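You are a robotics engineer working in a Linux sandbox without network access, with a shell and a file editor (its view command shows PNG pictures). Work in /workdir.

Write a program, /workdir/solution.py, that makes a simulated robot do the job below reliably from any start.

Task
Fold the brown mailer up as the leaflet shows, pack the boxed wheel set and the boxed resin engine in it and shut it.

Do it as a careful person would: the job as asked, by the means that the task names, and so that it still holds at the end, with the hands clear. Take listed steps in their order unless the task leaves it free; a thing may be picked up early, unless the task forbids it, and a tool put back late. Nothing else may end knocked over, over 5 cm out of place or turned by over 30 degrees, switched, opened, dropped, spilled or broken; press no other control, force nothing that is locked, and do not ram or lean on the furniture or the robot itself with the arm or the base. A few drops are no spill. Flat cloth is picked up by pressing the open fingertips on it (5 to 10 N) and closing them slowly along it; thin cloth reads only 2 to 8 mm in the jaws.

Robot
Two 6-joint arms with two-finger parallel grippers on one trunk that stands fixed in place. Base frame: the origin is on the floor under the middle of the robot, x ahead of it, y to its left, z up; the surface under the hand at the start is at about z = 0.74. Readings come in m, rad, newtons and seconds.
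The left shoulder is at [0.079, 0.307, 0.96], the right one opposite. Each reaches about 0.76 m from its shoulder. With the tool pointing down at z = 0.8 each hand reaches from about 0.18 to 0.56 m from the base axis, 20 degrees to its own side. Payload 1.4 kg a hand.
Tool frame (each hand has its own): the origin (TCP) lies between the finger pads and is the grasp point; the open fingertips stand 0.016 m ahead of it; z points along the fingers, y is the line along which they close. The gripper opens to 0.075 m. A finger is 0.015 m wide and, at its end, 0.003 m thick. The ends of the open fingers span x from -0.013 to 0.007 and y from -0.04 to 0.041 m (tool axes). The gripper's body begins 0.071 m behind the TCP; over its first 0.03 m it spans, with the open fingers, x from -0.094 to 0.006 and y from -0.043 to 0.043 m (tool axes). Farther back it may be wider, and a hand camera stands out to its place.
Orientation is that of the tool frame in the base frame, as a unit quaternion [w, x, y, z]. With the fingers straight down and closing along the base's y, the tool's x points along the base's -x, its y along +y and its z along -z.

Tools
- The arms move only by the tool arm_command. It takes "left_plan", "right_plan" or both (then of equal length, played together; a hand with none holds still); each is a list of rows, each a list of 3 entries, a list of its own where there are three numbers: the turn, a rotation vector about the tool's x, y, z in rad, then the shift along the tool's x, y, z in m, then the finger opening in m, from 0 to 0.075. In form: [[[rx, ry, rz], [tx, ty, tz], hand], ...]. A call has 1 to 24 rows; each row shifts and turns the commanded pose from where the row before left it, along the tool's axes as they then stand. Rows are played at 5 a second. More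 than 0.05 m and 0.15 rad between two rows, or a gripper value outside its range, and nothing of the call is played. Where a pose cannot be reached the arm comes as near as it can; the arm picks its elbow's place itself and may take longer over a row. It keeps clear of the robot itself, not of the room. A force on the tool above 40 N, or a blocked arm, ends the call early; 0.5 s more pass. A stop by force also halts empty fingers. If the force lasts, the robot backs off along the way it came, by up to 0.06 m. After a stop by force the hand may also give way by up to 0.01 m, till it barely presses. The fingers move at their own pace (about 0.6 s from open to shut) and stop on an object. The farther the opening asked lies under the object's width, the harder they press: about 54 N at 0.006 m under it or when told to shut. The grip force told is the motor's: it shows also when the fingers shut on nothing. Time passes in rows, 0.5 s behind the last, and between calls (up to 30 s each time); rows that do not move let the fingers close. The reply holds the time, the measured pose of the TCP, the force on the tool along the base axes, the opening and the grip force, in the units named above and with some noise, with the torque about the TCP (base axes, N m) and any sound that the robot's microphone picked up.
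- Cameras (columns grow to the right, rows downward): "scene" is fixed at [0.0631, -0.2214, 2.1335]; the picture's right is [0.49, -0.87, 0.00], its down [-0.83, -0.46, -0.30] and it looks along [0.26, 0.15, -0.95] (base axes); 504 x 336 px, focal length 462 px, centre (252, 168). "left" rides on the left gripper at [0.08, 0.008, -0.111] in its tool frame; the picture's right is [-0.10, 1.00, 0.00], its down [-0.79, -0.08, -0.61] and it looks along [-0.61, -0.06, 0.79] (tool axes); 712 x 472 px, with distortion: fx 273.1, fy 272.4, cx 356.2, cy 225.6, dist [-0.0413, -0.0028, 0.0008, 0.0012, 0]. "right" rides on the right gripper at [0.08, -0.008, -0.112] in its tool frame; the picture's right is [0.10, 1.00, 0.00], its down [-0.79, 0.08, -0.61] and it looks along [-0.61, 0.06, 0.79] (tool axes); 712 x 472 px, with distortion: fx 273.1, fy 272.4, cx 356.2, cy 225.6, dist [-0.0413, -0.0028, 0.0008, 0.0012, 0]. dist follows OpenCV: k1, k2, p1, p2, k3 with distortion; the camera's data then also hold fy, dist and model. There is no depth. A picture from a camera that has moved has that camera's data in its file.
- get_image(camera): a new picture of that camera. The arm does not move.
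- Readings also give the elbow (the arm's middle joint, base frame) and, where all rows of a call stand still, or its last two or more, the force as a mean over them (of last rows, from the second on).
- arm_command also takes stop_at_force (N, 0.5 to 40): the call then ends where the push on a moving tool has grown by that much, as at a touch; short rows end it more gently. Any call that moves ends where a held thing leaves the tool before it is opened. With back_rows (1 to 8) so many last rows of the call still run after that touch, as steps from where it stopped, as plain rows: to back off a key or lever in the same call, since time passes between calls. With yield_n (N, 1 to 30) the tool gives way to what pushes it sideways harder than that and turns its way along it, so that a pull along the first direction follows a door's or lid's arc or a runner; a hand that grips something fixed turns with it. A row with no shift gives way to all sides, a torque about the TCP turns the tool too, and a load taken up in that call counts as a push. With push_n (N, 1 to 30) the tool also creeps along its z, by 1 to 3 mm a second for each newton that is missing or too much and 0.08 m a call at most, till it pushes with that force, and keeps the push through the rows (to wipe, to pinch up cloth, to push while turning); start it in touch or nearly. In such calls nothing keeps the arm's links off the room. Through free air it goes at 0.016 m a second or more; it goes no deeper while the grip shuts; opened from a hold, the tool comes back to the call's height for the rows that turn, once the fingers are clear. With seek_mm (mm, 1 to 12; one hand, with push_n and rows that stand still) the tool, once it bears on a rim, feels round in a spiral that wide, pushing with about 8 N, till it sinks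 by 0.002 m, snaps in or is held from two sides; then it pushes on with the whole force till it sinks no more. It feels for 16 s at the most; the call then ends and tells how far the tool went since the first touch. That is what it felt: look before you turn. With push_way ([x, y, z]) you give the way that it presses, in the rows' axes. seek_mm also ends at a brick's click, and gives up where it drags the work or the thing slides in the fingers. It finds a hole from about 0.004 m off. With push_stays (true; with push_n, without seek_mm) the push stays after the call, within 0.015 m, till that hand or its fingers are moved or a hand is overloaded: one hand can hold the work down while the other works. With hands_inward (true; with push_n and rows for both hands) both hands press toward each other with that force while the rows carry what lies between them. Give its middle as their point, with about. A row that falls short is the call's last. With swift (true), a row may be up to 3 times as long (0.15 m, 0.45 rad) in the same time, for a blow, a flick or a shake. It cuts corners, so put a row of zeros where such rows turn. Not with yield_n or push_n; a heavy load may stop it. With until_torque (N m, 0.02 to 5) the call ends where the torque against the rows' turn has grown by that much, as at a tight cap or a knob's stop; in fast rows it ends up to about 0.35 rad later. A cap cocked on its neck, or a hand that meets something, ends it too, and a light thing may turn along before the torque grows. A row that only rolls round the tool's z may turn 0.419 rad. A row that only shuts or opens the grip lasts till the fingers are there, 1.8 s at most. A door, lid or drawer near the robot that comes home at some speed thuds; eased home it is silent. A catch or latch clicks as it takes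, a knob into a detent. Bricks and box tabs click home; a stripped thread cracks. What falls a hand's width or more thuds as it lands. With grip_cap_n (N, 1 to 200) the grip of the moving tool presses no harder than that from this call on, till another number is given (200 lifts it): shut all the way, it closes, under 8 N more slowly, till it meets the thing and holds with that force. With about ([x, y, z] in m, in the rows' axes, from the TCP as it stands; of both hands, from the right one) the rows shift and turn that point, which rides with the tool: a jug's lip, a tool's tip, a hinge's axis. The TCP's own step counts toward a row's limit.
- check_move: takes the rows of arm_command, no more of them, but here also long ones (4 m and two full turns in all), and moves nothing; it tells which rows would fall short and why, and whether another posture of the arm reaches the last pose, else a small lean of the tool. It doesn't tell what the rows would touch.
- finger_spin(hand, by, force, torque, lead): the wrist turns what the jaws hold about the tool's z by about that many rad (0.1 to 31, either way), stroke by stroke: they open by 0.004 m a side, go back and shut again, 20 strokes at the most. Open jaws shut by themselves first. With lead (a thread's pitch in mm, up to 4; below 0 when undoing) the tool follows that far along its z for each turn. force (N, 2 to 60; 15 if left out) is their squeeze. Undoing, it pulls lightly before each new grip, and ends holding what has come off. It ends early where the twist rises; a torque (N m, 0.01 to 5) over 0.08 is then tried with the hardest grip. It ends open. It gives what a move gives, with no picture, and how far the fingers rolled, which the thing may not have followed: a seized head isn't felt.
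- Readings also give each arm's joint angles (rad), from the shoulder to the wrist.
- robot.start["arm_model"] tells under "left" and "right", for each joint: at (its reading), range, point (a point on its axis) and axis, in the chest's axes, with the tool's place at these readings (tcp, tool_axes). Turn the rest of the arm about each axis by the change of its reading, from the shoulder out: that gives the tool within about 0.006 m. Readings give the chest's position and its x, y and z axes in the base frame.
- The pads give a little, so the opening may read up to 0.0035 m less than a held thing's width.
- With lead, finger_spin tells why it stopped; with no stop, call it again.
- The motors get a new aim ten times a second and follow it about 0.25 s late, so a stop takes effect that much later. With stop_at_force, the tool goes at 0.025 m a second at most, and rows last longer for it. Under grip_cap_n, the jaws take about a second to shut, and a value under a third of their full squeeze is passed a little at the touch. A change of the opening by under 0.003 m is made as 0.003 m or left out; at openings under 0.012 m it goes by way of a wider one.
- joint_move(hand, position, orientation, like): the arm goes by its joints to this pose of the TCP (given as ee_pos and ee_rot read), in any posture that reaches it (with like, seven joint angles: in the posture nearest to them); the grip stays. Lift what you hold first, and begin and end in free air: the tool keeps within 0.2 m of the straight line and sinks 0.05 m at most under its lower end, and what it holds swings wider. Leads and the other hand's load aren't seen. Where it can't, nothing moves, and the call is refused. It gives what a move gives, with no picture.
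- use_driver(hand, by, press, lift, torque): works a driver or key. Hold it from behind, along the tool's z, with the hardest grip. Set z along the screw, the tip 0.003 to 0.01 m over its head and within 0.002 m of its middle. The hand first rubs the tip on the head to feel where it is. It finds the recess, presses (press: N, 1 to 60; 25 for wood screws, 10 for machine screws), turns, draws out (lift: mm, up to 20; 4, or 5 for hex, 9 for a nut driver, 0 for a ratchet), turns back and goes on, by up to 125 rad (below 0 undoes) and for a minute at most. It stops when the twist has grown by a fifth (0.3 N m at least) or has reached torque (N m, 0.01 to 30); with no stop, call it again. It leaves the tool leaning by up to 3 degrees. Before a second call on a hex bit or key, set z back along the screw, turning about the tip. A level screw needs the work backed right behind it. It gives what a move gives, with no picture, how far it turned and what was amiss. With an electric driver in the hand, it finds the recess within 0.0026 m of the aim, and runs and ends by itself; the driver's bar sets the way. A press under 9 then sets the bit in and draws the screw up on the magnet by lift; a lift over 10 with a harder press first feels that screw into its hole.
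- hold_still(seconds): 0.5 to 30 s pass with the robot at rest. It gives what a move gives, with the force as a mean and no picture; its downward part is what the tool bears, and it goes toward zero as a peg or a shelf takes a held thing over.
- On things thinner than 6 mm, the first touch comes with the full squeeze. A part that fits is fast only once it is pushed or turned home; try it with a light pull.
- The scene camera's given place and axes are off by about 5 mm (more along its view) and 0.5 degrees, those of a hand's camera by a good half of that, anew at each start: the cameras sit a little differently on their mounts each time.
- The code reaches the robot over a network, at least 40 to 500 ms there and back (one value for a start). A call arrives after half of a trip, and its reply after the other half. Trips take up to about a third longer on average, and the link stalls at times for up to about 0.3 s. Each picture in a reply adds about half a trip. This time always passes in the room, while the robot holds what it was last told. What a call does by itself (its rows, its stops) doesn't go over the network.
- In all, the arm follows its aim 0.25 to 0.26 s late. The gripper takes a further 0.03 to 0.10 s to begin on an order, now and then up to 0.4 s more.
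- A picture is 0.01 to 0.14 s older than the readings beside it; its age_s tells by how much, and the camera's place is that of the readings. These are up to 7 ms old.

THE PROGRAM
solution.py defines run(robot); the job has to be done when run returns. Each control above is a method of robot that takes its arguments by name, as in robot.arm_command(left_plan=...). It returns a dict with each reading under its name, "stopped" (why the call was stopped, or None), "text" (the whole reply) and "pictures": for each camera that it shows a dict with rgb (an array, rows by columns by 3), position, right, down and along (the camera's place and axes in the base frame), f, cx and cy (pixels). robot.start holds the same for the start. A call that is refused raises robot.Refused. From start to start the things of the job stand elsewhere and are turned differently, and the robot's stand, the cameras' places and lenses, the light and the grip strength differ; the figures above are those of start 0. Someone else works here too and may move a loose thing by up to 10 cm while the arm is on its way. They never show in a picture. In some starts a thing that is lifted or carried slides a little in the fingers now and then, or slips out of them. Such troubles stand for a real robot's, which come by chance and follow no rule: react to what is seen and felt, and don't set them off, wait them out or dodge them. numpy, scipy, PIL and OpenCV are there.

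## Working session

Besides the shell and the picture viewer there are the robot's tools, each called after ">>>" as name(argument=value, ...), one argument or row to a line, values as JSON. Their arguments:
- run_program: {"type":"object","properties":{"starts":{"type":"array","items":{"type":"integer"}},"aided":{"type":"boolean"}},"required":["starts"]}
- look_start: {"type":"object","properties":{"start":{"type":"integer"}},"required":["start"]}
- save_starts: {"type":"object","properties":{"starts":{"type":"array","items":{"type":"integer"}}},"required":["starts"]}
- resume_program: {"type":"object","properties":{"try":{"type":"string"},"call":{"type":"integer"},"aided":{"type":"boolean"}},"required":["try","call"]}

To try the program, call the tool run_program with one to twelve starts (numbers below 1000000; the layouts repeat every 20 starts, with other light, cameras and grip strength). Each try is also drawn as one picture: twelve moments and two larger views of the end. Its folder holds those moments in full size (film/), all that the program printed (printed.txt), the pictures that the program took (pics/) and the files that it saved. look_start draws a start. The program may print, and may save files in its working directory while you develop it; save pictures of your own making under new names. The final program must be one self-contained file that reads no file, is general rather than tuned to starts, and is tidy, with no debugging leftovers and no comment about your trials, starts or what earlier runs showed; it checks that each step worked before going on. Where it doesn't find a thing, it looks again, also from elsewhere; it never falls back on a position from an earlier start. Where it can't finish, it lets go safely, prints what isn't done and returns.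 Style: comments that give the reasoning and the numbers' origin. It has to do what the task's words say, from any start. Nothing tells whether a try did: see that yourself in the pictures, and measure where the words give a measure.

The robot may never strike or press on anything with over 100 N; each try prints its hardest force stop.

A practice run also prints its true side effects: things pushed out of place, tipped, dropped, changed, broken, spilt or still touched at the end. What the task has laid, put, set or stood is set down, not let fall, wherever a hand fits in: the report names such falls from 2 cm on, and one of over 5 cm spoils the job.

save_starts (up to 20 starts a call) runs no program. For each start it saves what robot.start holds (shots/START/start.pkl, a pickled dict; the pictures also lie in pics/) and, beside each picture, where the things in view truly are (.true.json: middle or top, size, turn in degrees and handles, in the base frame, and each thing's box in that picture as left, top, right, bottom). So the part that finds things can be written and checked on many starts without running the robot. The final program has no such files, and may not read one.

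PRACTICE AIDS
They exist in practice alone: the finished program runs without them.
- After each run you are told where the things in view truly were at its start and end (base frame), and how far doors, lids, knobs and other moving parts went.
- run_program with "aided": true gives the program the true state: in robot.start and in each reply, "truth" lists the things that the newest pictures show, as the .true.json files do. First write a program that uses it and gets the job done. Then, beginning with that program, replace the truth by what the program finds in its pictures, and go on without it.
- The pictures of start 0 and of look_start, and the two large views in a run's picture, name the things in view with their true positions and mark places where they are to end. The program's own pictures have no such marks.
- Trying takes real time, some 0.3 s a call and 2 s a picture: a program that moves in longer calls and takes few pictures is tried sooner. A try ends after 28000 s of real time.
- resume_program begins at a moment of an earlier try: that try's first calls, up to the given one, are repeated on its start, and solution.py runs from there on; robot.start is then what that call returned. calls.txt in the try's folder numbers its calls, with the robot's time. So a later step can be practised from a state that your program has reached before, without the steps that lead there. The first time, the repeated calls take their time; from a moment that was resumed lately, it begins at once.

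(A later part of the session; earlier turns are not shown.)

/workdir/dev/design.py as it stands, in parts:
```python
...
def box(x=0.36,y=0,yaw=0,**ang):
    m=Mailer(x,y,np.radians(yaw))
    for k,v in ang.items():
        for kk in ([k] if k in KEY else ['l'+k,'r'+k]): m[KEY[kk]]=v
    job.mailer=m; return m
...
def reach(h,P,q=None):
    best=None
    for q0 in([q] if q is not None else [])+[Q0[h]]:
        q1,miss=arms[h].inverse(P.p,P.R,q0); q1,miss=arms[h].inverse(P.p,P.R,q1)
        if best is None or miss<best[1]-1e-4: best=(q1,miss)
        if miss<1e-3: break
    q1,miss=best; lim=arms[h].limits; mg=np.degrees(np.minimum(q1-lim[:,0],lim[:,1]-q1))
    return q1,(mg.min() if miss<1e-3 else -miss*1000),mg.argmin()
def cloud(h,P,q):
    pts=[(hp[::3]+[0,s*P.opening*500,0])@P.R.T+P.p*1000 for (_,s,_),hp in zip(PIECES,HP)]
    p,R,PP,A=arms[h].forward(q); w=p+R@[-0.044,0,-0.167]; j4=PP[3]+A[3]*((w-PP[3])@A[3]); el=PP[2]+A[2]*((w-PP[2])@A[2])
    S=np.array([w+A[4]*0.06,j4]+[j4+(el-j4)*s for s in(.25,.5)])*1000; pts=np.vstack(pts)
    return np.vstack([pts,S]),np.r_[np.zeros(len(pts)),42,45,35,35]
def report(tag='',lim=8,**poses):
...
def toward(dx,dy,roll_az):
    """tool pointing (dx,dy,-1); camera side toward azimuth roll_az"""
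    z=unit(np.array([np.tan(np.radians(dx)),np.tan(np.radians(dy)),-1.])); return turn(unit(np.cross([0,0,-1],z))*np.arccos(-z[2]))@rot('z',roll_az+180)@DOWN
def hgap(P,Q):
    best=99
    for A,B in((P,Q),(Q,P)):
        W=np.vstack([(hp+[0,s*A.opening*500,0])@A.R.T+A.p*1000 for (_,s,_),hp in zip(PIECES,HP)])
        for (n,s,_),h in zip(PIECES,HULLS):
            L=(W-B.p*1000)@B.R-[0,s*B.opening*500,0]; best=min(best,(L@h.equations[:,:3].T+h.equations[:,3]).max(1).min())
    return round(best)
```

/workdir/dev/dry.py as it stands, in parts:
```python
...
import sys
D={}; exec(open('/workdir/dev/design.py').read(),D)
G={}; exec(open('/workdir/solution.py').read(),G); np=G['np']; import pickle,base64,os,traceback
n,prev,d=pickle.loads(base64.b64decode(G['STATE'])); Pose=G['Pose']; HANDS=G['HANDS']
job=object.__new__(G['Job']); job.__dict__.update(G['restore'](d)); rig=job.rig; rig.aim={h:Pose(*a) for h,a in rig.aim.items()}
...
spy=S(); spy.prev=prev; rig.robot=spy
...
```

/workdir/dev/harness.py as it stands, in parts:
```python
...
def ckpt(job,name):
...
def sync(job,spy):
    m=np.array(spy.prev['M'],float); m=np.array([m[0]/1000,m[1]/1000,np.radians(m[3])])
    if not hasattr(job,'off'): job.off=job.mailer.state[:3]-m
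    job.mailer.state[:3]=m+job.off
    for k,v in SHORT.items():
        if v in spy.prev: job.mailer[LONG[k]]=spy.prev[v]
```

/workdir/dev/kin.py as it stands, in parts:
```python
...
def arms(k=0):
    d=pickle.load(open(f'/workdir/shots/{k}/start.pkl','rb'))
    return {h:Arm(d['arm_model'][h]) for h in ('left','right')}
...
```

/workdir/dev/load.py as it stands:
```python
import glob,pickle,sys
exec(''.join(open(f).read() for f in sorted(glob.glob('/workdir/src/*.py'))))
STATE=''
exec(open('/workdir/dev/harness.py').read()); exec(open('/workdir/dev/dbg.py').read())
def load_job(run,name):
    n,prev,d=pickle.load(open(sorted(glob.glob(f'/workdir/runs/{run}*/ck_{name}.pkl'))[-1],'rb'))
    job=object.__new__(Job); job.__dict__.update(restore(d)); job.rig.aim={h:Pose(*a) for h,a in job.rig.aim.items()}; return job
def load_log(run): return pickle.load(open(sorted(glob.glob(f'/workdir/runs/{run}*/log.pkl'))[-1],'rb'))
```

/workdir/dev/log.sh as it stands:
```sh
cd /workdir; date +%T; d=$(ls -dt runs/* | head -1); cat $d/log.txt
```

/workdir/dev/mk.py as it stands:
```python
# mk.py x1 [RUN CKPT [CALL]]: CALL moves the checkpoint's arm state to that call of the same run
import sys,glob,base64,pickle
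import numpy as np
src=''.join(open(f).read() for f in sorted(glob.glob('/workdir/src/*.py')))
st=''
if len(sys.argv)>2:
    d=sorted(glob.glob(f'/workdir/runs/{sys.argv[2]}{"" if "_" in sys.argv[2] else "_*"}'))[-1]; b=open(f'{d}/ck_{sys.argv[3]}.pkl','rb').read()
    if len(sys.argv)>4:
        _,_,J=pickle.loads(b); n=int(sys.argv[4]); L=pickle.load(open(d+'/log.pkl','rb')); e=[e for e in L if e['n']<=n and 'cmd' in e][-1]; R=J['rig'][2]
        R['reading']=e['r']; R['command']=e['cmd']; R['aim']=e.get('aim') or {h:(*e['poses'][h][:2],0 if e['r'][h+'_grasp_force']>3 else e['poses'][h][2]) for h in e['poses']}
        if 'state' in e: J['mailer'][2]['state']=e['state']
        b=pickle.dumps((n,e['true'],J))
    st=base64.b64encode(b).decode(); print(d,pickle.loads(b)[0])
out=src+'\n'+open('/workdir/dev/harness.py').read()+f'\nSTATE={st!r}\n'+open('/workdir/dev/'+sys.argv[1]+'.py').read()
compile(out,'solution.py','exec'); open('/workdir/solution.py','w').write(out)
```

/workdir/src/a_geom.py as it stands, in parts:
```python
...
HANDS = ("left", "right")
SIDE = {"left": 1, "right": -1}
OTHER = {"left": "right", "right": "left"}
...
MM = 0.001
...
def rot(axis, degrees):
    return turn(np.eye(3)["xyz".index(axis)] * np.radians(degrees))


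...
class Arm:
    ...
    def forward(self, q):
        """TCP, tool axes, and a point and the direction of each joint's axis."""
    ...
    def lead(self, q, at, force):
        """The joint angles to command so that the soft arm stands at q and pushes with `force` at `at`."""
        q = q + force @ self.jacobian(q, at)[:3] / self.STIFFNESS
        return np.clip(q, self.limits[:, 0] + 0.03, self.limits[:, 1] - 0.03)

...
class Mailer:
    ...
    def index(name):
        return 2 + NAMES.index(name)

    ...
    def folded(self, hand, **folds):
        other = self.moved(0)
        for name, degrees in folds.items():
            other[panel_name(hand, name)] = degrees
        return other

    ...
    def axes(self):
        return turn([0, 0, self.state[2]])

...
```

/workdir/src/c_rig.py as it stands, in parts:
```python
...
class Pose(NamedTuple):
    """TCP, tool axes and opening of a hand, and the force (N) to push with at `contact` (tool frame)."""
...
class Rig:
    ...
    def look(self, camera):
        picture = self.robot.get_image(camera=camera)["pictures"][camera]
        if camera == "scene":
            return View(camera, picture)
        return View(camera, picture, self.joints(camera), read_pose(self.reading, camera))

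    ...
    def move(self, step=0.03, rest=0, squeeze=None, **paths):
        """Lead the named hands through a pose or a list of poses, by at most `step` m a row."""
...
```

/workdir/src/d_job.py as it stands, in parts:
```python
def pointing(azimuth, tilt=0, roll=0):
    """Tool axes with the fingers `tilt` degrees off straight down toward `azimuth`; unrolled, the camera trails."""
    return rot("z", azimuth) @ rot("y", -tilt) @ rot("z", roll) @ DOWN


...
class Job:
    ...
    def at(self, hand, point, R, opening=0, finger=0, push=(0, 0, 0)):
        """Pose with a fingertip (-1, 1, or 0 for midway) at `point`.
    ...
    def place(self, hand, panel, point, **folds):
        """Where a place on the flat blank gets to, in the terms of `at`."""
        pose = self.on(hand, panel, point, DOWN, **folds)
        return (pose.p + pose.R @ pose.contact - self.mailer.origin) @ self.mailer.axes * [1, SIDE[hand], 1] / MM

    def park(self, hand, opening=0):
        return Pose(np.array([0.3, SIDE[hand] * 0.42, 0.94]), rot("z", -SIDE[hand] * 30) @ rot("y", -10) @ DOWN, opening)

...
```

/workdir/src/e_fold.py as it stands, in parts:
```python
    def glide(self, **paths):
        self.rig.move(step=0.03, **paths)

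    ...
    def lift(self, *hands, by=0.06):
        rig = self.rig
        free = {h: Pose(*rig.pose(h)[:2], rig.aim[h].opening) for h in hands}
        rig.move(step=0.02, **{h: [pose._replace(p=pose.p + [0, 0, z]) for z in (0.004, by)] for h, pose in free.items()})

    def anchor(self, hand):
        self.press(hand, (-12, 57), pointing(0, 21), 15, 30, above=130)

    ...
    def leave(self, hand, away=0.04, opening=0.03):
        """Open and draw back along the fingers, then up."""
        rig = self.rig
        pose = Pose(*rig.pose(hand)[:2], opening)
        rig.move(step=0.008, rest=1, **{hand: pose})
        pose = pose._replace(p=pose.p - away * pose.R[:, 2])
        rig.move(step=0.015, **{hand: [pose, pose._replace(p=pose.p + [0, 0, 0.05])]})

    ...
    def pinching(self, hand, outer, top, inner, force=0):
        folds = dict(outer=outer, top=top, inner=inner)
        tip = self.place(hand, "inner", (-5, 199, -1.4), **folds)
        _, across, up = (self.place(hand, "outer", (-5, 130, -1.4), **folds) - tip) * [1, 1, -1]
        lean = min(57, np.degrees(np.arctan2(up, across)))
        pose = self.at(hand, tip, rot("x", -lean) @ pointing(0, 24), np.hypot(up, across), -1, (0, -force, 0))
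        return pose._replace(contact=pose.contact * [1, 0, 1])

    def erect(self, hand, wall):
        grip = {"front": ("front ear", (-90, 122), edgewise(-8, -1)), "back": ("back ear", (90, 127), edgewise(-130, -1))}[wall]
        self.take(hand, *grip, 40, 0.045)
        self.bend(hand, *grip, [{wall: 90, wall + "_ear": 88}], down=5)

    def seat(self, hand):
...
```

View /workdir/runs/068_start16/film.png

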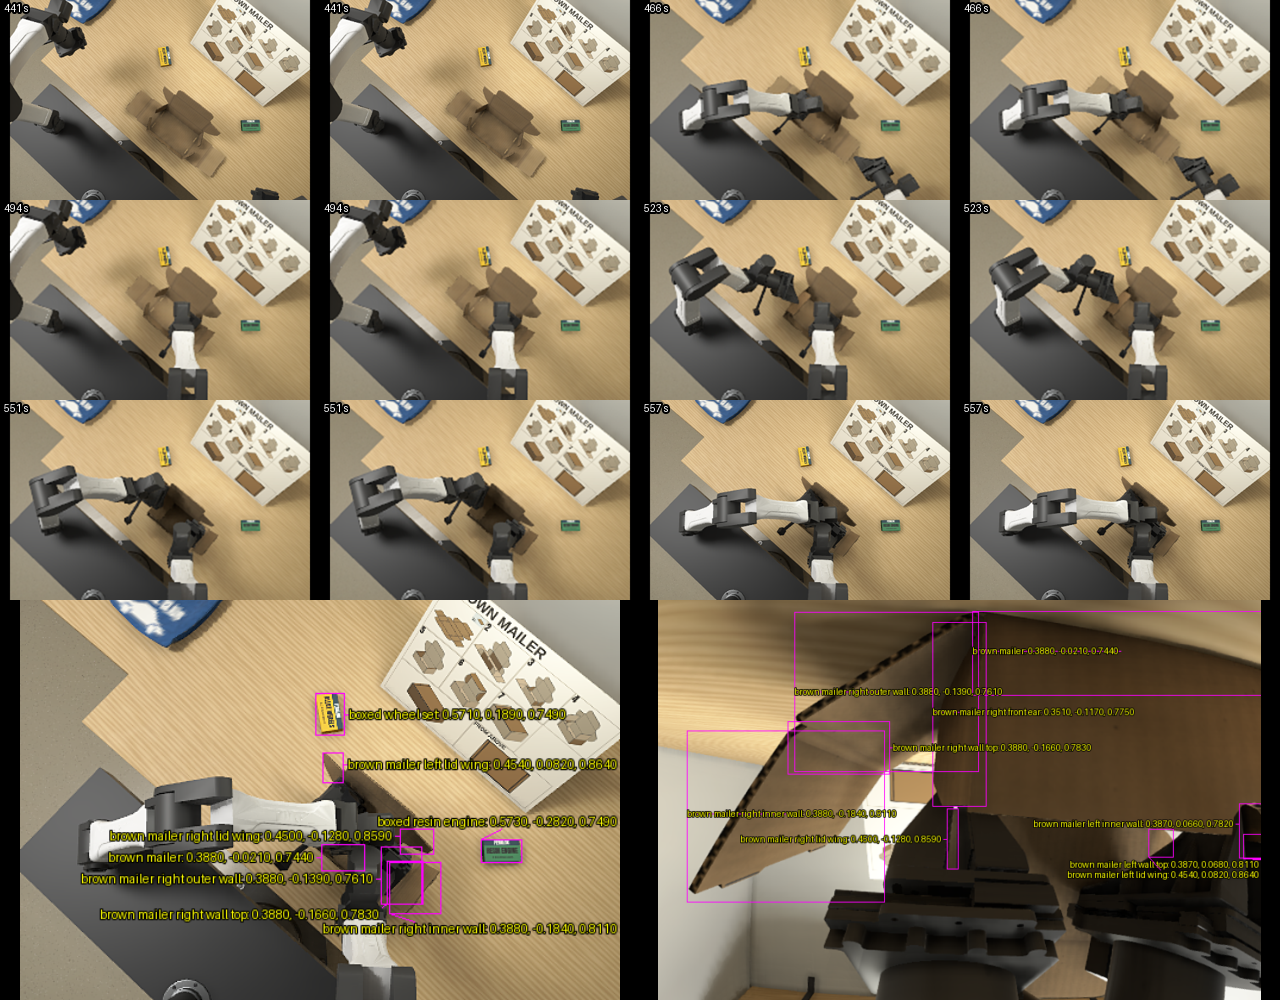

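```bash
cd /workdir; cat > dev/x1.py <<'E'
def experiment(job,spy):
    rig=job.rig; at=job.at
    spy.verbose=True; sync(job,spy)
    for h in HANDS:
        o=OTHER[h]
        if h=='right':
            job.anchor(o); sync(job,spy)
            P=job.pinching(h,40,2,20); out=job.mailer.axes[:,1]*SIDE[h]
            job.glide(**{h:[P._replace(p=P.p+0.05*out+[0,0,0.05]),P._replace(p=P.p+0.03*out)]})
            rig.move(step=0.01,**{h:[job.pinching(h,*a) for a in((40,2,20),(70,4,32),(87,6,45))]})
            rig.move(step=0.008,rest=2,**{h:[job.pinching(h,*a) for a in((88,8,65),(88,9,86))]})
            ckpt(job,h+'up')
        for a in((90,10,102,1),(90,13,116,1),(90,20,128,1),(90,35,130,1)):
            rig.move(step=0.006,**{h:job.pinching(h,*a)})
            if h=='right' and a[1]==20: job.lift(o,by=0.12); job.glide(**{o:job.park(o)})
        rig.move(step=0.004,rest=3,**{h:at(h,(-5,88,38),rot('x',-12)@pointing(0,24),0,0,(0,0,-3))})
        if h=='left': job.leave(o,0.02,0.03); job.glide(**{o:job.park(o)})
        sync(job,spy)
        rig.move(step=0.004,rest=5,**{h:at(h,(-5,90,38),pointing(0,24),0,0,(0,0,-3))})
        sync(job,spy); ckpt(job,h+'pinched')
        job.seat(h); job.glide(**{k:job.park(k) for k in HANDS}); sync(job,spy); ckpt(job,h)
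        if spy.prev[h[0]+'t']<80: break
    rig.look('scene')
E
python3 dev/mk.py x1 068 leftup && python3 dev/dry.py
```

```text
/workdir/runs/068_start16 229
near r:L:5(palm@82) r:T:5(palm@81) r:rw:5(palm@81) job.seat(h); job.glide(**{k:job.park(k) for k in H
near r:B:4(palm@82) r:L:4(palm@83) r:li:-5(u+1@82) job.seat(h); job.glide(**{k:job.park(k) for k in H
body 81 gap 12 (45, 'r3') rig.move(step=0.01, **{other: [prop(50, 20, 15), p < job.seat(h); job.glide(**{k:job.park(k) for k in H
near r:B:4(palm@82) r:L:4(palm@83) r:li:-13(u+1@76) job.seat(h); job.glide(**{k:job.park(k) for k in H
body 52 gap 13 (49, 'r3') rig.move(step=0.004, rest=2, **{other: [prop(68, 4 < job.seat(h); job.glide(**{k:job.park(k) for k in H
near r:B:4(palm@82) r:L:4(palm@83) r:li:-3(palm@89) job.seat(h); job.glide(**{k:job.park(k) for k in H
dry ok, 57 s
```

>>> resume_program(
  try="068_start16",
  call=229,
  aided=true,
)

```text
start 16: the program ran to its end; ended at 602 s after 24 calls; force stops 0; side effects: none; picture: runs/069_start16/film.png
truly, at the start (base frame, m): brown mailer middle [0.39, -0.045, 0.741], turned -90.0 degrees; boxed wheel set middle [0.571, 0.189, 0.749], turned -130.0 degrees; brown mailer inside top [0.394, -0.045, 0.743], turned -90.0 degrees; boxed resin engine middle [0.573, -0.282, 0.749], turned -49.0 degrees; brown mailer right inner wall middle [0.39, -0.239, 0.741], turned to 0.0 degrees (shut 90.0, open 0.0); brown mailer right wall top middle [0.39, -0.205, 0.741], turned to 0.0 degrees (shut 90.0, open 0.0); brown mailer right front ear middle [0.303, -0.16, 0.741], turned to -0.0 degrees (shut 90.0, open 0.0); brown mailer left inner wall middle [0.389, 0.149, 0.741], turned to 0.0 degrees (shut 90.0, open 0.0); folded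 blue t-shirt middle [0.56, 0.653, 0.771], turned -89.0 degrees; brown mailer right outer wall middle [0.39, -0.17, 0.741], turned to -0.0 degrees (shut 90.0, open 0.0); folded blue t-shirt middle [0.563, 0.657, 0.75], turned -91.0 degrees; brown mailer left wall top middle [0.389, 0.115, 0.741], turned to 0.0 degrees (shut 90.0, open 0.0)
truly, at the end (base frame, m): brown mailer middle [0.392, -0.01, 0.741], turned -90.0 degrees; boxed wheel set middle [0.571, 0.189, 0.749], turned -130.0 degrees; brown mailer inside top [0.396, -0.01, 0.743], turned -90.0 degrees; boxed resin engine middle [0.573, -0.282, 0.749], turned -49.0 degrees; brown mailer right inner wall middle [0.394, -0.181, 0.805], turned to 16.6 degrees (shut 90.0, open 0.0); brown mailer right wall top middle [0.393, -0.159, 0.779], turned to -0.7 degrees (shut 90.0, open 0.0); brown mailer left wall top middle [0.391, 0.123, 0.793], turned to 38.1 degrees (shut 90.0, open 0.0); brown mailer right front ear middle [0.353, -0.11, 0.776], turned to 67.9 degrees (shut 90.0, open 0.0); brown mailer right outer wall middle [0.393, -0.13, 0.759], turned to 34.4 degrees (shut 90.0, open 0.0); brown mailer left inner wall middle [0.392, 0.094, 0.807], turned to 73.0 degrees (shut 90.0, open 0.0); brown mailer right lid wing middle [0.479, -0.115, 0.856], turned to 0.1 degrees (shut 90.0, open 0.0); brown mailer left outer wall middle [0.392, 0.103, 0.766], turned to 50.1 degrees (shut 90.0, open 0.0); brown mailer left front ear middle [0.352, 0.085, 0.776], turned to 76.6 degrees (shut 90.0, open 0.0); brown mailer right back ear middle [0.434, -0.11, 0.776], turned to 66.1 degrees (shut 90.0, open 0.0); brown mailer left lid wing middle [0.482, 0.095, 0.855], turned to -11.4 degrees (shut 90.0, open 0.0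); folded blue t-shirt middle [0.56, 0.653, 0.771], turned -89.0 degrees
truly, parts that move: brown mailer right inner wall turns from 90 (shut) to 0 (open) degrees: 0 at the start, 0 to 20.9 on the way, 16.6 at the end; brown mailer right wall top turns from 90 (shut) to 0 (open) degrees: 0 at the start, -0.7 to 0.7 on the way, -0.7 at the end; brown mailer right front ear turns from 90 (shut) to 0 (open) degrees: -0 at the start, -0 to 88.5 on the way, 67.9 at the end; brown mailer left inner wall turns from 90 (shut) to 0 (open) degrees: 0 at the start, 0 to 131.2 on the way, 73 at the end; brown mailer right outer wall turns from 90 (shut) to 0 (open) degrees: -0 at the start, -0 to 45.9 on the way, 34.4 at the end; brown mailer left wall top turns from 90 (shut) to 0 (open) degrees: 0 at the start, -0.8 to 69.2 on the way, 38.1 at the end; brown mailer right back ear turns from 90 (shut) to 0 (open) degrees: 65 at the start, 64.6 to 88.5 on the way, 66.1 at the end; brown mailer front wall turns from 90 (shut) to 0 (open) degrees: 67.9 at the start, 67.5 to 89.8 on the way, 77.6 at the end
```

```bash
cd /workdir; sh dev/log.sh
```

```text
19:36:06
230  L -0,58,65|0,93,45 F0.7,-2.6,-3.1 g41/2 M=(386,-17,0,0,0) lt=12 li=87 rbe=88 
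231  L 1,61,57|1,91,45 F0.6,-2.0,-3.0 g32/1 M=(387,-18,0,0,0) lt=11 li=105 
232  L 1,68,48|1,91,45 F0.5,-1.7,-3.2 g23/4 M=(387,-19,0,0,0) lt=9 li=130 lfe=89 lbe=89 
233  L 1,75,42|1,92,45 F0.5,-0.5,-2.4 g18/22 M=(387,-19,1,0,0) lt=27 li=131 lfe=90 lbe=90 
234  L 2,82,45|2,92,43 F-0.0,-2.3,-6.2 g11/42 lt=43 li=126 
235  R 19,79,36|19,109,35 F-0.3,0.2,-0.5 g30/0 M=(388,-20,12,1,7) lt=52 rbe=84 li=124 ro=24 rfe=67 
236  R 2,81,99|2,111,99 F2.7,-0.5,-2.7 g30/0 M=(388,-20,16,0,10) lt=56 li=123 rfe=66 B~94 
237  R -95,404,184 F0.1,-0.0,-0.5 M=(388,-20,17,0,10) lt=57 li=122 B=90 L=-2 
238  L 1,84,44|1,92,44 F-0.1,-0.6,-5.4 g8/53 M=(389,-22,1,1,0) 
CKPT leftpinched 238
239  R -5,-27,82|-5,-16,70 F1.1,-2.9,-2.3 g16/0 M=(390,-22,1,1,0) rfe=67 
240  R -4,-76,21|-4,-65,10 F0.4,-1.7,-1.6 g16/0 M=(392,-22,1,2,0) 
241  R -5,-82,22|-5,-64,2 F0.3,-1.7,-11.6 g26/0 M=(393,-22,0,2,0) rbe=83 
242  L -20,87,85 F0.0,-0.3,0.1 li=120 
243  L -22,89,66 F0.2,-0.3,-8.2 li=118 lt=60 B=83 L=-1 rbe=70 ro=26 
244  L -23,91,64 F-0.0,-0.2,-22.1 li=110 lt=69 lw=-11 rbe=68 ro=25 
245  L -26,94,59 F-0.5,0.2,-24.1 li=109 
246  L -26,95,58 F-0.6,0.3,-28.1 B=82 rfe=68 
247  L -27,96,58 F-0.7,0.4,-32.1  
248  L -27,95,58 F-0.8,0.5,-34.1  
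249  L -25,95,119 F0.1,0.1,-0.3 li=111 lt=67 
250  R -4,-73,15|-4,-66,7 F0.5,-2.0,-1.8 g12/0 M=(392,-18,0,1,0) li=108 lo=89 lfe=89 lbe=89 lt=56 
251  R -5,24,139|-5,32,131 F0.7,-1.9,-1.4 g12/0 M=(392,-10,0,0,0) li=73 lfe=77 lt=38 lo=50 lbe=76 rbe=66 F=78 B~75 
252  L -88,446,183 F-0.0,-0.2,0.5 R -108,396,184 F0.2,-0.1,-0.4 ri=17 rt=-1 ro=34 
CKPT left 252
253 pic scene  
CKPT end 253
```

```bash
cd /workdir; cat > dev/d1.py <<'E'
exec(open('/workdir/dev/design.py').read())
for X in (0.36,0.39):
  print('X',X)
  for a in((47,2,20),(90,4,25),(110,4,28),(128,4,30)):
    box(X,F=55,B=55,fe=66,be=66,ro=a[0],rt=a[1],ri=a[2],li=20)
    report(a,left=at('left',(-12,60,1),pointing(0,21),26),right=job.pinching('right',*a))
  box(X,F=88,B=88,fe=86,be=86,ro=68,rt=2,ri=22,lo=90,lt=57,li=123)
  A=at('left',(-5,90,40),pointing(0,24),8)
  for t in(0,8,15): report(('ears',t),left=A,right=at('right',(0,95,60),pointing(-90,t),50))
  prop=lambda y,z,w,l=48:at('right',(-3,-y,z),rot('x',-l)@pointing(0,24),w,1)
  for l in(44,48): report(('prop',l),left=A,right=prop(68,4,27,l))
  for R,n in((toward(18,-16,145),145),(pointing(-90,15),90),(toward(8,-15,110),110)):
    report(('ridge',n),left=at('left',(-22,87,69),R),right=prop(68,4,27))
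E
python3 dev/d1.py; grep -n "" runs/065_start16/log.txt | tail -22
```

```text
X 0.36
(47, 2, 20) |L j3:58 table:-0(f+1@0) bot:-1(f+1@0) |R j3:28 ri:-1(f+1@0) |gap 169 hg 99
(90, 4, 25) |L j3:58 table:-0(f+1@0) bot:-1(f+1@0) |R j3:26 ri:-1(f+1@0) |gap 92 hg 66
(110, 4, 28) |L j3:58 table:-0(f+1@0) bot:-1(f+1@0) |R j3:28 rfe:2(f-1@32) ro:-1(f-1@0) ri:-1(f+1@0) |gap 60 hg 39
(128, 4, 30) |L j3:58 table:-0(f+1@0) bot:-1(f+1@0) ri:7(palm@83) |R j3:37 rfe:4(f-1@46) ro:-1(f-1@0) ri:-1(f+1@0) |gap 38 hg 30
('ears', 0) |L j3:53 lfe:-1(f+1@1) lbe:-0(f+1@3) lo:-1(f+1@28) lt:-1(f+1@17) li:0(f-1@19) |R j4:40 rfe:-1(f+1@-0) rbe:-1(f-1@-0) |gap 30 hg 43
('ears', 8) |L j3:53 lfe:-1(f+1@1) lbe:-0(f+1@3) lo:-1(f+1@28) lt:-1(f+1@17) li:0(f-1@19) |R j4:47 rfe:-1(f+1@-0) rbe:-1(f-1@-0) ri:7(u-1@74) |gap 53 hg 49
('ears', 15) |L j3:53 lfe:-1(f+1@1) lbe:-0(f+1@3) lo:-1(f+1@28) lt:-1(f+1@17) li:0(f-1@19) |R j4:52 rfe:-1(f+1@-1) rbe:-1(f-1@-1) ri:-1(u+1@71) |gap 63 hg 58
('prop', 44) |L j3:53 lfe:-1(f+1@1) lbe:-0(f+1@3) lo:-1(f+1@28) lt:-1(f+1@17) li:0(f-1@19) |R j3:50 table:1(f-1@0) bot:-1(f-1@0) F:4(palm@120) B:5(palm@82) L:4(palm@81) lfe:2(f+1@-3) lbe:4(f+1@-5) lo:1(f+1@0) li:-1(f+1@0) |gap 5 hg 1
('prop', 48) |L j3:53 lfe:-1(f+1@1) lbe:-0(f+1@3) lo:-1(f+1@28) lt:-1(f+1@17) li:0(f-1@19) |R j4:47 table:1(f-1@0) bot:-1(f-1@0) F:4(palm@120) B:4(palm@81) L:5(palm@82) lfe:3(f+1@-4) lbe:5(f+1@-6) lo:3(f+1@0) li:-1(f+1@0) |gap 5 hg 2
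('ridge', 145) |L j3:50 lfe:6(f+1@-6) lo:1(f+1@-2) lt:-1(f-1@-0) li:-1(f-1@-0) |R j4:47 table:1(f-1@0) bot:-1(f-1@0) F:4(palm@120) B:4(palm@81) L:5(palm@82) lfe:3(f+1@-4) lbe:5(f+1@-6) lo:3(f+1@0) li:-1(f+1@0) |gap 19 hg 15
('ridge', 90) |L j4:53 lfe:6(f-1@-7) lo:3(f+1@-3) lt:-1(f+1@-1) li:-1(f+1@-1) |R j4:47 table:1(f-1@0) bot:-1(f-1@0) F:4(palm@120) B:4(palm@81) L:5(palm@82) lfe:3(f+1@-4) lbe:5(f+1@-6) lo:3(f+1@0) li:-1(f+1@0) |gap 17 hg 15
('ridge', 110) |L j3:58 lfe:5(f+1@-7) lo:2(f+1@-3) lt:-1(f-1@-0) li:-1(f-1@-0) |R j4:47 table:1(f-1@0) bot:-1(f-1@0) F:4(palm@120) B:4(palm@81) L:5(palm@82) lfe:3(f+1@-4) lbe:5(f+1@-6) lo:3(f+1@0) li:-1(f+1@0) |gap 17 hg 13
X 0.39
(47, 2, 20) |L j3:65 table:-0(f+1@0) bot:-1(f+1@0) |R j5:35 ri:-1(f+1@0) |gap 171 hg 99
(90, 4, 25) |L j3:65 table:-0(f+1@0) bot:-1(f+1@0) |R j3:33 ri:-1(f+1@0) |gap 92 hg 66
(110, 4, 28) |L j3:65 table:-0(f+1@0) bot:-1(f+1@0) |R j3:35 rfe:2(f-1@32) ro:-1(f-1@0) ri:-1(f+1@0) |gap 60 hg 39
(128, 4, 30) |L j3:65 table:-0(f+1@0) bot:-1(f+1@0) ri:7(palm@83) |R j3:44 rfe:4(f-1@46) ro:-1(f-1@0) ri:-1(f+1@0) |gap 38 hg 30
('ears', 0) |L j3:59 lfe:-1(f+1@1) lbe:-0(f+1@3) lo:-1(f+1@28) lt:-1(f+1@17) li:0(f-1@19) |R j4:37 rfe:-1(f+1@-0) rbe:-1(f-1@-0) |gap 32 hg 43
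('ears', 8) |L j3:59 lfe:-1(f+1@1) lbe:-0(f+1@3) lo:-1(f+1@28) lt:-1(f+1@17) li:0(f-1@19) |R j4:44 rfe:-1(f+1@-0) rbe:-1(f-1@-0) ri:7(u-1@74) |gap 56 hg 49
('ears', 15) |L j3:59 lfe:-1(f+1@1) lbe:-0(f+1@3) lo:-1(f+1@28) lt:-1(f+1@17) li:0(f-1@19) |R j4:49 rfe:-1(f+1@-1) rbe:-1(f-1@-1) ri:-1(u+1@71) |gap 64 hg 58
('prop', 44) |L j3:59 lfe:-1(f+1@1) lbe:-0(f+1@3) lo:-1(f+1@28) lt:-1(f+1@17) li:0(f-1@19) |R j3:56 table:1(f-1@0) bot:-1(f-1@0) F:4(palm@120) B:5(palm@82) L:4(palm@81) lfe:2(f+1@-3) lbe:4(f+1@-5) lo:1(f+1@0) li:-1(f+1@0) |gap 5 hg 1
('prop', 48) |L j3:59 lfe:-1(f+1@1) lbe:-0(f+1@3) lo:-1(f+1@28) lt:-1(f+1@17) li:0(f-1@19) |R j4:52 table:1(f-1@0) bot:-1(f-1@0) F:4(palm@120) B:4(palm@81) L:5(palm@82) lfe:3(f+1@-4) lbe:5(f+1@-6) lo:3(f+1@0) li:-1(f+1@0) |gap 5 hg 2
('ridge', 145) |L j3:56 lfe:6(f+1@-6) lo:1(f+1@-2) lt:-1(f-1@-0) li:-1(f-1@-0) |R j4:52 table:1(f-1@0) bot:-1(f-1@0) F:4(palm@120) B:4(palm@81) L:5(palm@82) lfe:3(f+1@-4) lbe:5(f+1@-6) lo:3(f+1@0) li:-1(f+1@0) |gap 19 hg 15
('ridge', 90) |L j4:50 lfe:6(f-1@-7) lo:3(f+1@-3) lt:-1(f+1@-1) li:-1(f+1@-1) |R j4:52 table:1(f-1@0) bot:-1(f-1@0) F:4(palm@120) B:4(palm@81) L:5(palm@82) lfe:3(f+1@-4) lbe:5(f+1@-6) lo:3(f+1@0) li:-1(f+1@0) |gap 17 hg 15
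('ridge', 110) |L j4:58 lfe:5(f+1@-7) lo:2(f+1@-3) lt:-1(f-1@-0) li:-1(f-1@-0) |R j4:52 table:1(f-1@0) bot:-1(f-1@0) F:4(palm@120) B:4(palm@81) L:5(palm@82) lfe:3(f+1@-4) lbe:5(f+1@-6) lo:3(f+1@0) li:-1(f+1@0) |gap 17 hg 13
1:243  L -6,86,29|-6,94,29 F0.1,-0.2,-3.4 g8/54 M=(348,-64,1,2,1) 
2:244  R -5,-78,20|-6,-68,8 F-0.2,-0.2,-0.1 g15/0 M=(351,-62,1,3,1) lt=58 
3:245  R -5,-77,13|-5,-67,3 F-0.4,-0.4,-10.4 g15/0 M=(352,-61,1,3,0) 
4:246  R -5,-82,20|-5,-67,2 F0.0,-0.8,-11.1 g23/0 M=(353,-61,1,3,0) 
5:CKPT in 246
6:247  L -5,81,30|-5,103,30 F-0.0,-0.5,-0.4 g22/0 M=(353,-62,0,4,0) li=120 lt=56 B=84 L=-1 
7:248  L -21,87,85 F0.1,-0.2,-0.1  
8:249  L -22,89,67 F0.1,-0.3,-8.3 li=117 lt=59 
9:250  R -5,-85,22|-5,-67,2 F-0.1,-0.7,-11.0 g27/0 li=119 lt=60 
10:CKPT ridge 250
11:251  L -22,90,65 F0.1,-0.4,-14.9 li=115 lt=65 
12:252  L -23,90,64 F0.1,-0.4,-20.5 li=109 lt=71 
13:253  L -24,93,61 F-0.3,0.2,-23.1 li=101 lt=80 F=83 {'heard': 'click, click'}
14:254  L -26,95,56 F-0.9,0.9,-24.5 li=88 lt=93 F=88 B=88 
15:255 pic left  
16:CKPT pressed 255
17:256  L -26,93,117 F0.3,0.0,-0.4 li=87 
18:257  R -4,-73,9|-4,-67,2 F-0.3,-0.4,-11.0 g10/0 li=88 lt=92 
19:CKPT end 257
```

```bash
cd /workdir; python3 - <<'E'
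s=open('src/e_fold.py').read()
i=s.index('    def erect(')
s=s[:i]+'''    def meet_side(self, hand):
        now = [self.mailer[f"{hand} {name}"] for name in ("outer", "top", "inner")]
        pose, out = self.pinching(hand, *now), self.mailer.axes[:, 1] * SIDE[hand]
        self.glide(**{hand: [pose._replace(p=pose.p + 0.05 * out + [0, 0, 0.05]), pose._replace(p=pose.p + 0.03 * out)]})
        return pose

    def quit_side(self, hand):
        pose, out = self.pinching(hand, 65, 2, 20), self.mailer.axes[:, 1] * SIDE[hand]
        self.rig.move(step=0.015, **{hand: [self.pinching(hand, 95, 3, 22), pose, pose._replace(p=pose.p + 0.05 * out + [0, 0, 0.03])]})

    def erect(self, hand):
        """Bear on the upper edges of both ears and draw them together: that stands the front and back walls upright."""
        R = pointing(-90, 6)
        y = self.place(hand, "front ear", (-107, 134, 0))[1]
        self.glide(**{hand: [self.at(hand, (0, v, z), R, 72) for v, z in ((y - 30, 150), (y - 10, 110), (y, 80))]})
        self.rig.move(step=0.004, rest=1, **{hand: [self.at(hand, (0, y, 65), R, 72, 0, (0, 0, -f)) for f in (0, 6)]})
        self.rig.move(step=0.004, rest=3, **{hand: [self.at(hand, (0, v, z), R, w, 0, (0, 0, -f))
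                                                    for v, z, w, f in ((93, 60, 50, 8), (90, 52, 28, 10))]})

    def seat(self, hand):
        rig, other = self.rig, OTHER[hand]
        R = rot("x", -48) @ pointing(0, 24)

        def prop(y, z, opening, down=0):
            return self.at(other, (-3, -y, z), R, opening, 1, (0, 0, -down))

        def shove(force):
            return self.at(other, (-3, 5 - wall, 22), R, 12, -1, (0, -force, -3))

        def ridge(z, force=0, inward=0):
            return self.at(hand, (-22, wall - 3, z), pointing(-90, 15), push=(0, -inward, -force))

        wall = self.tip(hand)[1]
        self.glide(**{other: [prop(-30, 150, 15), prop(20, 70, 15)]})
        rig.move(step=0.01, **{other: [prop(wall - 40, 20, 15), prop(wall - 22, 10, 15)]})
        rig.move(step=0.004, rest=1, **{other: [prop(wall - 22, 4, 15), prop(wall - 22, 4, 15, 10)]})
        foot, wall = wall - 22, self.tip(hand)[1]
        opening = (wall - 4.5 + self.tip(other, 1)[1]) / np.cos(np.radians(48))
        rig.move(step=0.004, rest=2, **{other: prop(foot, 4, opening, 10)})
        rig.move(step=0.01, **{hand: [self.at(hand, (-5, wall, z), pointing(0, 24), 22) for z in (38, 38, 38, 85)]})
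        self.glide(**{hand: [self.at(hand, (-22, wall + 10, 100), toward(10, -4, 135)), ridge(85)]})
        rig.move(step=0.004, rest=2, **{hand: [ridge(69), ridge(67, 10)]})
        rig.move(step=0.002, rest=2, **{hand: ridge(67, 12, 3), other: shove(6)})
        for force in (18, 22, 26, 30):
            rig.move(step=0.004, rest=4, **{hand: ridge(65, force, 3)})
            if "click" in rig.reading.get("heard", ""):
                break
        rig.move(step=0.004, rest=2, **{hand: ridge(65, force), other: [shove(0), prop(wall - 25, 12, 12)]})
        self.lift(hand)
        self.glide(**{other: [prop(50, 20, 12), prop(20, 70, 12), prop(-30, 150, 12)]})

    def tip(self, hand, finger=0):
        """Where a fingertip is, in the terms of `at`."""
        p, R, opening, *_ = self.rig.pose(hand)
        tip = p + R @ [4 * MM, finger * SIDE[hand] * opening / 2, 16 * MM]
        return (tip - self.mailer.origin) @ self.mailer.axes * [1, SIDE[hand], 1] / MM
'''
open('src/e_fold.py','w').write(s)
E
cat > dev/x1.py <<'E'
def experiment(job,spy):
    rig=job.rig; at=job.at
    spy.verbose=True; sync(job,spy)
    job.lift('right',by=0.14); job.glide(right=job.park('right')); job.anchor('left')
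    h='right'; P=job.meet_side(h)
    rig.move(step=0.012,**{h:[P]+[job.pinching(h,*a) for a in((70,3,28),(95,4,32,1),(112,4,32,2))]})
    for f in(3,5): rig.move(step=0.008,rest=7,**{h:job.pinching(h,126,4,32,f)})
    job.quit_side(h); job.lift('left',by=0.14); job.glide(left=job.park('left')); job.mailer=job.mailer.folded(h,outer=70); sync(job,spy); ckpt(job,'over')
    for h in HANDS:
        o=OTHER[h]
        job.glide(**{o:at(o,(-12,120,170),pointing(0,21),30)}); job.anchor(o); sync(job,spy)
        P=job.meet_side(h)
        rig.move(step=0.01,**{h:[P]+[job.pinching(h,*a) for a in((75,4,32),(87,6,45))]})
        rig.move(step=0.008,rest=2,**{h:[job.pinching(h,*a) for a in((87,8,65),(87,9,80))]})
        job.mailer=job.mailer.folded(h,outer=90,top=10,inner=70)
        if h=='left':
            job.lift(o,by=0.12); sync(job,spy); job.erect(o)
        job.mailer=job.mailer.folded(h,outer=90,top=57,inner=123,front=88,back=88); sync(job,spy)
        ckpt(job,h+'up')
        for a in((90,10,102),(90,13,116),(90,20,128),(90,35,130)):
            rig.move(step=0.006,**{h:job.pinching(h,*a)})
            if h=='right' and a[1]==20: job.lift(o,by=0.12); job.glide(**{o:job.park(o)})
        rig.move(step=0.004,rest=5,**{h:at(h,(-5,90,38),pointing(0,24),0,0,(0,0,-3))})
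        if h=='left': job.lift(o,by=0.09)
        sync(job,spy); ckpt(job,h+'pinched')
        job.seat(h); job.glide(**{k:job.park(k) for k in HANDS}); sync(job,spy); ckpt(job,h)
        if spy.prev[h[0]+'t']<80 and spy.log: break
    rig.look('scene')
E
python3 dev/mk.py x1 067 raised && python3 dev/dry.py
```

```text
/workdir/runs/067_start16 215
near r:ri:-11(palm@99) rig.move(step=0.012,**{h:[P]+[job.pinching(h,*a) f
near r:rfe:-2(u-1@50) for f in(3,5): rig.move(step=0.008,rest=7,**{h:job
body 82 gap 8 (43, 'r3') for f in(3,5): rig.move(step=0.008,rest=7,**{h:job
near l:li:-7(palm@93) rig.move(step=0.01,**{h:[P]+[job.pinching(h,*a) fo
near l:lt:3(f+1@48) l:li:-15(palm@101) rig.move(step=0.008,rest=2,**{h:[job.pinching(h,*a
near r:ri:-2(u-1@49) < job.lift(o,by=0.12); sync(job,spy); job.erect(o)
near r:ri:-3(u-1@64) < job.lift(o,by=0.12); sync(job,spy); job.erect(o)
near r:F:4(palm@120) r:B:4(palm@81) r:L:5(palm@82) job.seat(h); job.glide(**{k:job.park(k) for k in H
body 79 gap 10 (45, 'r3') rig.move(step=0.01, **{other: [prop(wall - 40, 20, < job.seat(h); job.glide(**{k:job.park(k) for k in H
near r:F:4(palm@119) r:B:5(palm@81) r:L:4(palm@82) job.seat(h); job.glide(**{k:job.park(k) for k in H
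body 50 gap 12 (50, 'r4') rig.move(step=0.004, rest=1, **{other: [prop(wall  < job.seat(h); job.glide(**{k:job.park(k) for k in H
body 51 gap 6 (51, 'r3') rig.move(step=0.004, rest=2, **{other: prop(foot,  < job.seat(h); job.glide(**{k:job.park(k) for k in H
body 80 gap 3 (56, 'l4') rig.move(step=0.01, **{hand: [self.at(hand, (-5, w < job.seat(h); job.glide(**{k:job.park(k) for k in H
body 99 gap 7 (41, 'l4') rig.move(step=0.004, rest=2, **{hand: [ridge(69),  < job.seat(h); job.glide(**{k:job.park(k) for k in H
near r:F:4(palm@120) r:B:4(palm@81) r:L:5(palm@82) job.seat(h); job.glide(**{k:job.park(k) for k in H
body 55 gap 2 (45, 'l4') rig.move(step=0.002, rest=2, **{hand: ridge(67, 12 < job.seat(h); job.glide(**{k:job.park(k) for k in H
body 99 gap 1 (48, 'l4') rig.move(step=0.004, rest=4, **{hand: ridge(65, fo < job.seat(h); job.glide(**{k:job.park(k) for k in H
body 99 gap 2 (48, 'l4') rig.move(step=0.004, rest=4, **{hand: ridge(65, fo < job.seat(h); job.glide(**{k:job.park(k) for k in H
body 99 gap 2 (48, 'l4') rig.move(step=0.004, rest=4, **{hand: ridge(65, fo < job.seat(h); job.glide(**{k:job.park(k) for k in H
body 99 gap 3 (48, 'l4') rig.move(step=0.004, rest=4, **{hand: ridge(65, fo < job.seat(h); job.glide(**{k:job.park(k) for k in H
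near r:F:5(palm@119) r:B:5(palm@82) r:L:4(palm@81) job.seat(h); job.glide(**{k:job.park(k) for k in H
body 69 gap 2 (46, 'l4') rig.move(step=0.004, rest=2, **{hand: ridge(65, fo < job.seat(h); job.glide(**{k:job.park(k) for k in H
body 99 gap 3 (34, 'l4') rig.move(step=0.02, **{h: [pose._replace(p=pose.p  < self.lift(hand)
near l:lo:1(u+1@56) l:lt:-5(u+1@58) l:li:-5(u+1@58) self.press(hand, (-12, 57), pointing(0, 21), 15, 3
near l:lfe:2(u+1@66) l:lo:-2(u+1@69) l:lt:-8(u+1@70) l:li:-8(u+1@70) self.press(hand, (-12, 57), pointing(0, 21), 15, 3
near l:lfe:2(u+1@66) l:lo:-2(u+1@69) l:lt:-8(u+1@70) l:li:-8(u+1@70) r:ri:-5(u+1@59) rig.move(step=0.01,**{h:[P]+[job.pinching(h,*a) fo
near l:lfe:2(u+1@66) l:lo:-2(u+1@69) l:lt:-8(u+1@70) l:li:-8(u+1@70) r:ri:-1(u+1@84) rig.move(step=0.008,rest=2,**{h:[job.pinching(h,*a
near l:lfe:2(u+1@66) l:lo:-2(u+1@69) l:lt:-8(u+1@70) l:li:-8(u+1@70) rig.move(step=0.006,**{h:job.pinching(h,*a)})
near l:F:5(palm@120) l:B:4(palm@82) l:L:5(palm@81) job.seat(h); job.glide(**{k:job.park(k) for k in H
near l:F:4(palm@120) l:B:4(palm@81) l:L:5(palm@82) job.seat(h); job.glide(**{k:job.park(k) for k in H
body 62 gap 6 (57, 'l3') rig.move(step=0.004, rest=2, **{other: prop(foot,  < job.seat(h); job.glide(**{k:job.park(k) for k in H
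body 74 gap 4 (56, 'r3') rig.move(step=0.01, **{hand: [self.at(hand, (-5, w < job.seat(h); job.glide(**{k:job.park(k) for k in H
body 93 gap 1 (45, 'r4') self.glide(**{hand: [self.at(hand, (-22, wall + 10 < job.seat(h); job.glide(**{k:job.park(k) for k in H
body 99 gap -3 (47, 'r4') rig.move(step=0.004, rest=2, **{hand: [ridge(69),  < job.seat(h); job.glide(**{k:job.park(k) for k in H
near l:F:5(palm@119) l:B:5(palm@82) l:L:5(palm@81) job.seat(h); job.glide(**{k:job.park(k) for k in H
body 66 gap 3 (50, 'r4') rig.move(step=0.002, rest=2, **{hand: ridge(67, 12 < job.seat(h); job.glide(**{k:job.park(k) for k in H
body 99 gap 3 (52, 'r4') rig.move(step=0.004, rest=4, **{hand: ridge(65, fo < job.seat(h); job.glide(**{k:job.park(k) for k in H
body 99 gap 4 (52, 'r4') rig.move(step=0.004, rest=4, **{hand: ridge(65, fo < job.seat(h); job.glide(**{k:job.park(k) for k in H
body 99 gap 2 (52, 'r4') rig.move(step=0.004, rest=4, **{hand: ridge(65, fo < job.seat(h); job.glide(**{k:job.park(k) for k in H
body 99 gap 4 (51, 'r4') rig.move(step=0.004, rest=4, **{hand: ridge(65, fo < job.seat(h); job.glide(**{k:job.park(k) for k in H
near l:F:4(palm@119) l:B:5(palm@81) l:L:5(palm@82) job.seat(h); job.glide(**{k:job.park(k) for k in H
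body 79 gap 5 (49, 'r4') rig.move(step=0.004, rest=2, **{hand: ridge(65, fo < job.seat(h); job.glide(**{k:job.park(k) for k in H
body 99 gap 5 (37, 'r4') rig.move(step=0.02, **{h: [pose._replace(p=pose.p  < self.lift(hand)
dry ok, 197 s
```

```bash
cd /workdir; cat >> dev/design.py <<'E'
def led(h,P):
    q=reach(h,P)[0]; return Pose(*arms[h].forward(arms[h].lead(q,P.p+P.R@P.contact,P.push))[:2],P.opening)
def gap(**poses):
    C=[cloud(h,P,reach(h,P)[0]) for h,P in poses.items()]; (a,ra),(b,rb)=C
    return round(min((np.linalg.norm(a[:,None]-b,axis=2)-ra[:,None]-rb).min(),hgap(*poses.values())))
E
cat > dev/d1.py <<'E'
exec(open('/workdir/dev/design.py').read())
box(0.385,F=88,B=88,fe=86,be=86,ro=68,rt=2,ri=22,lo=90,lt=57,li=123)
R48=rot('x',-48)@pointing(0,24)
prop=led('right',at('right',(-3,-68,4),R48,27,1,(0,0,-10)))
sh={ (z,w):led('right',at('right',(-3,-85,z),R48,w,-1,(0,-6,-3))) for z,w in((22,12),(16,8))}
for x in(-22,-35):
  for dx,dy,c in((18,-16,145),(0,-15,90),(0,-21,90),(8,-18,110),(12,-18,125),(10,-20,90),(18,-16,180),(18,-10,180)):
    P=at('left',(x,87,66),toward(dx,dy,c),push=(0,-3,-26)); Q=led('left',P); P0=P._replace(p=P.p+[0,0,.003])
    print(x,dx,dy,c,'lead',(Q.p+Q.R@P.contact-P.p-P.R@P.contact)*1000,[gap(left=a,right=b) for a in(P0,Q) for b in(prop,*sh.values())])
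for t in(24,30):
 for x in(-5,-20):
  for l in(0,4,8): print(t,x,l,[gap(left=at('left',(x,90,z),rot('x',-l)@pointing(0,t),w),right=prop) for z,w in((40,8),(40,22),(70,22))])
E
python3 dev/d1.py
```

```text
-22 18 -16 145 lead [-71.1  38.  -52. ] [58, 9, 11, 45, -2, 0]
-22 0 -15 90 lead [-42.2  14.9 -49.3] [63, 4, 5, 34, -12, -12]
-22 0 -21 90 lead [-49.1  26.4 -49.6] [63, 7, 9, 45, -9, -8]
-22 8 -18 110 lead [-57.7  27.8 -49.9] [53, 6, 6, 48, -9, -8]
-22 12 -18 125 lead [-62.3  32.3 -50.5] [52, 8, 8, 46, -6, -7]
-22 10 -20 90 lead [-75.4  36.4 -52.6] [59, 5, 7, 46, -1, 1]
-22 18 -16 180 lead [-70.9  46.7 -54.2] [50, 10, 10, 68, 25, 26]
-22 18 -10 180 lead [-65.5  38.5 -51.6] [50, 10, 11, 60, 16, 18]
-35 18 -16 145 lead [-69.2  39.  -49.7] [56, 8, 11, 49, 1, 3]
-35 0 -15 90 lead [-40.7  15.5 -46.8] [63, 3, 5, 37, -13, -11]
-35 0 -21 90 lead [-47.9  27.2 -47.1] [63, 7, 7, 46, -7, -6]
-35 8 -18 110 lead [-56.   28.6 -47.4] [51, 4, 7, 49, -8, -6]
-35 12 -18 125 lead [-60.6  33.1 -48.1] [51, 6, 7, 48, -3, -2]
-35 10 -20 90 lead [-73.4  37.4 -50.2] [60, 5, 5, 48, 1, 4]
-35 18 -16 180 lead [-69.4  47.8 -51.9] [49, 8, 10, 70, 27, 29]
-35 18 -10 180 lead [-63.8  39.3 -49.2] [50, 9, 11, 63, 19, 21]
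24 -5 0 [44, 44, 56]
24 -5 4 [46, 46, 55]
24 -5 8 [49, 46, 53]
24 -20 0 [41, 41, 52]
24 -20 4 [46, 45, 52]
24 -20 8 [48, 45, 52]
30 -5 0 [44, 44, 54]
30 -5 4 [46, 46, 54]
30 -5 8 [47, 45, 53]
30 -20 0 [39, 39, 51]
30 -20 4 [42, 42, 51]
30 -20 8 [47, 44, 51]
```

```bash
cd /workdir; cat > dev/d1.py <<'E'
exec(open('/workdir/dev/design.py').read())
box(0.385,F=88,B=88,fe=86,be=86,ro=68,rt=2,ri=22,lo=90,lt=57,li=123)
for L in(48,52):
 R48=rot('x',-L)@pointing(0,24)
 prop=at('right',(-3,-68,4),R48,17/np.cos(np.radians(L)),1,(0,0,-10)); report(L,right=prop)
 sh=at('right',(-3,-85,25),R48,25,-1,(0,-6,-3))
 for x in(-10,-30):
  for dx,dy,c in((18,-16,145),(20,0,180),(20,-6,180),(20,-6,160),(20,-6,200),(28,-6,180)):
    P=at('left',(x,87,66),toward(dx,dy,c),2,push=(0,-3,-26)); Q=led('left',P); Q1=led('left',P._replace(push=P.push*.45))
    print(x,dx,dy,c,[gap(left=a,right=b) for a,b in((P,prop),(P,sh),(Q1,led('right',sh)),(Q,led('right',sh)),(Q,sh),(P,led('right',sh)))])
 for t,x,l in((24,-5,0),(24,-25,0),(24,10,0),(24,-5,4),(32,-5,0)): print(t,x,l,[gap(left=at('left',(x,90,z),rot('x',-l)@pointing(0,t),w),right=prop) for z,w in((30,8),(40,8),(50,8),(40,22),(70,22))])
E
python3 dev/d1.py
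```

```text
48 |R j4:51 table:1(f-1@0) bot:-1(f-1@0) F:4(palm@120) B:4(palm@81) L:5(palm@82) lfe:4(f+1@-5) lbe:5(f+1@-7) lo:4(f+1@0) li:-1(f+1@0)
-10 18 -16 145 [16, 15, 6, 1, 6, 8]
-10 20 0 180 [13, 13, 3, 3, 9, 8]
-10 20 -6 180 [14, 12, 8, 12, 20, 8]
-10 20 -6 160 [16, 15, 2, -3, 3, 8]
-10 20 -6 200 [14, 13, 13, 23, 30, 8]
-10 28 -6 180 [12, 11, 12, 18, 23, 8]
-30 18 -16 145 [13, 12, 11, 5, 8, 6]
-30 20 0 180 [15, 14, 7, 5, 12, 5]
-30 20 -6 180 [15, 14, 12, 17, 24, 6]
-30 20 -6 160 [14, 13, 6, -2, 4, 6]
-30 20 -6 200 [15, 14, 21, 26, 38, 6]
-30 28 -6 180 [15, 14, 17, 21, 27, 5]
24 -5 0 [-1, 4, 9, -2, 13]
24 -25 0 [3, 5, 8, 1, 12]
24 10 0 [2, 5, 9, 0, 15]
24 -5 4 [-1, 4, 9, -2, 13]
32 -5 0 [-1, 3, 8, -2, 12]
52 |R j4:45 table:1(f-1@0) bot:-1(f-1@0) F:5(palm@119) B:4(palm@81) L:5(palm@82) lfe:4(f+1@-5) lbe:6(f+1@-7) lo:4(f+1@0) li:-1(f+1@0) ri:-3(cyl@222)
-10 18 -16 145 [17, 17, 8, 8, 9, 13]
-10 20 0 180 [14, 15, 4, 8, 14, 12]
-10 20 -6 180 [14, 14, 9, 18, 24, 13]
-10 20 -6 160 [17, 17, 5, 2, 7, 13]
-10 20 -6 200 [14, 14, 13, 24, 32, 12]
-10 28 -6 180 [13, 13, 13, 22, 27, 12]
-30 18 -16 145 [15, 15, 14, 11, 12, 11]
-30 20 0 180 [16, 16, 12, 10, 18, 9]
-30 20 -6 180 [16, 16, 16, 23, 28, 9]
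-30 20 -6 160 [15, 15, 10, 6, 9, 10]
-30 20 -6 200 [16, 16, 22, 32, 40, 9]
-30 28 -6 180 [16, 16, 21, 26, 32, 8]
24 -5 0 [-2, 3, 8, -3, 15]
24 -25 0 [3, 5, 9, 2, 13]
24 10 0 [1, 5, 10, -1, 16]
24 -5 4 [-2, 3, 8, -2, 15]
32 -5 0 [-2, 3, 8, -3, 15]
```

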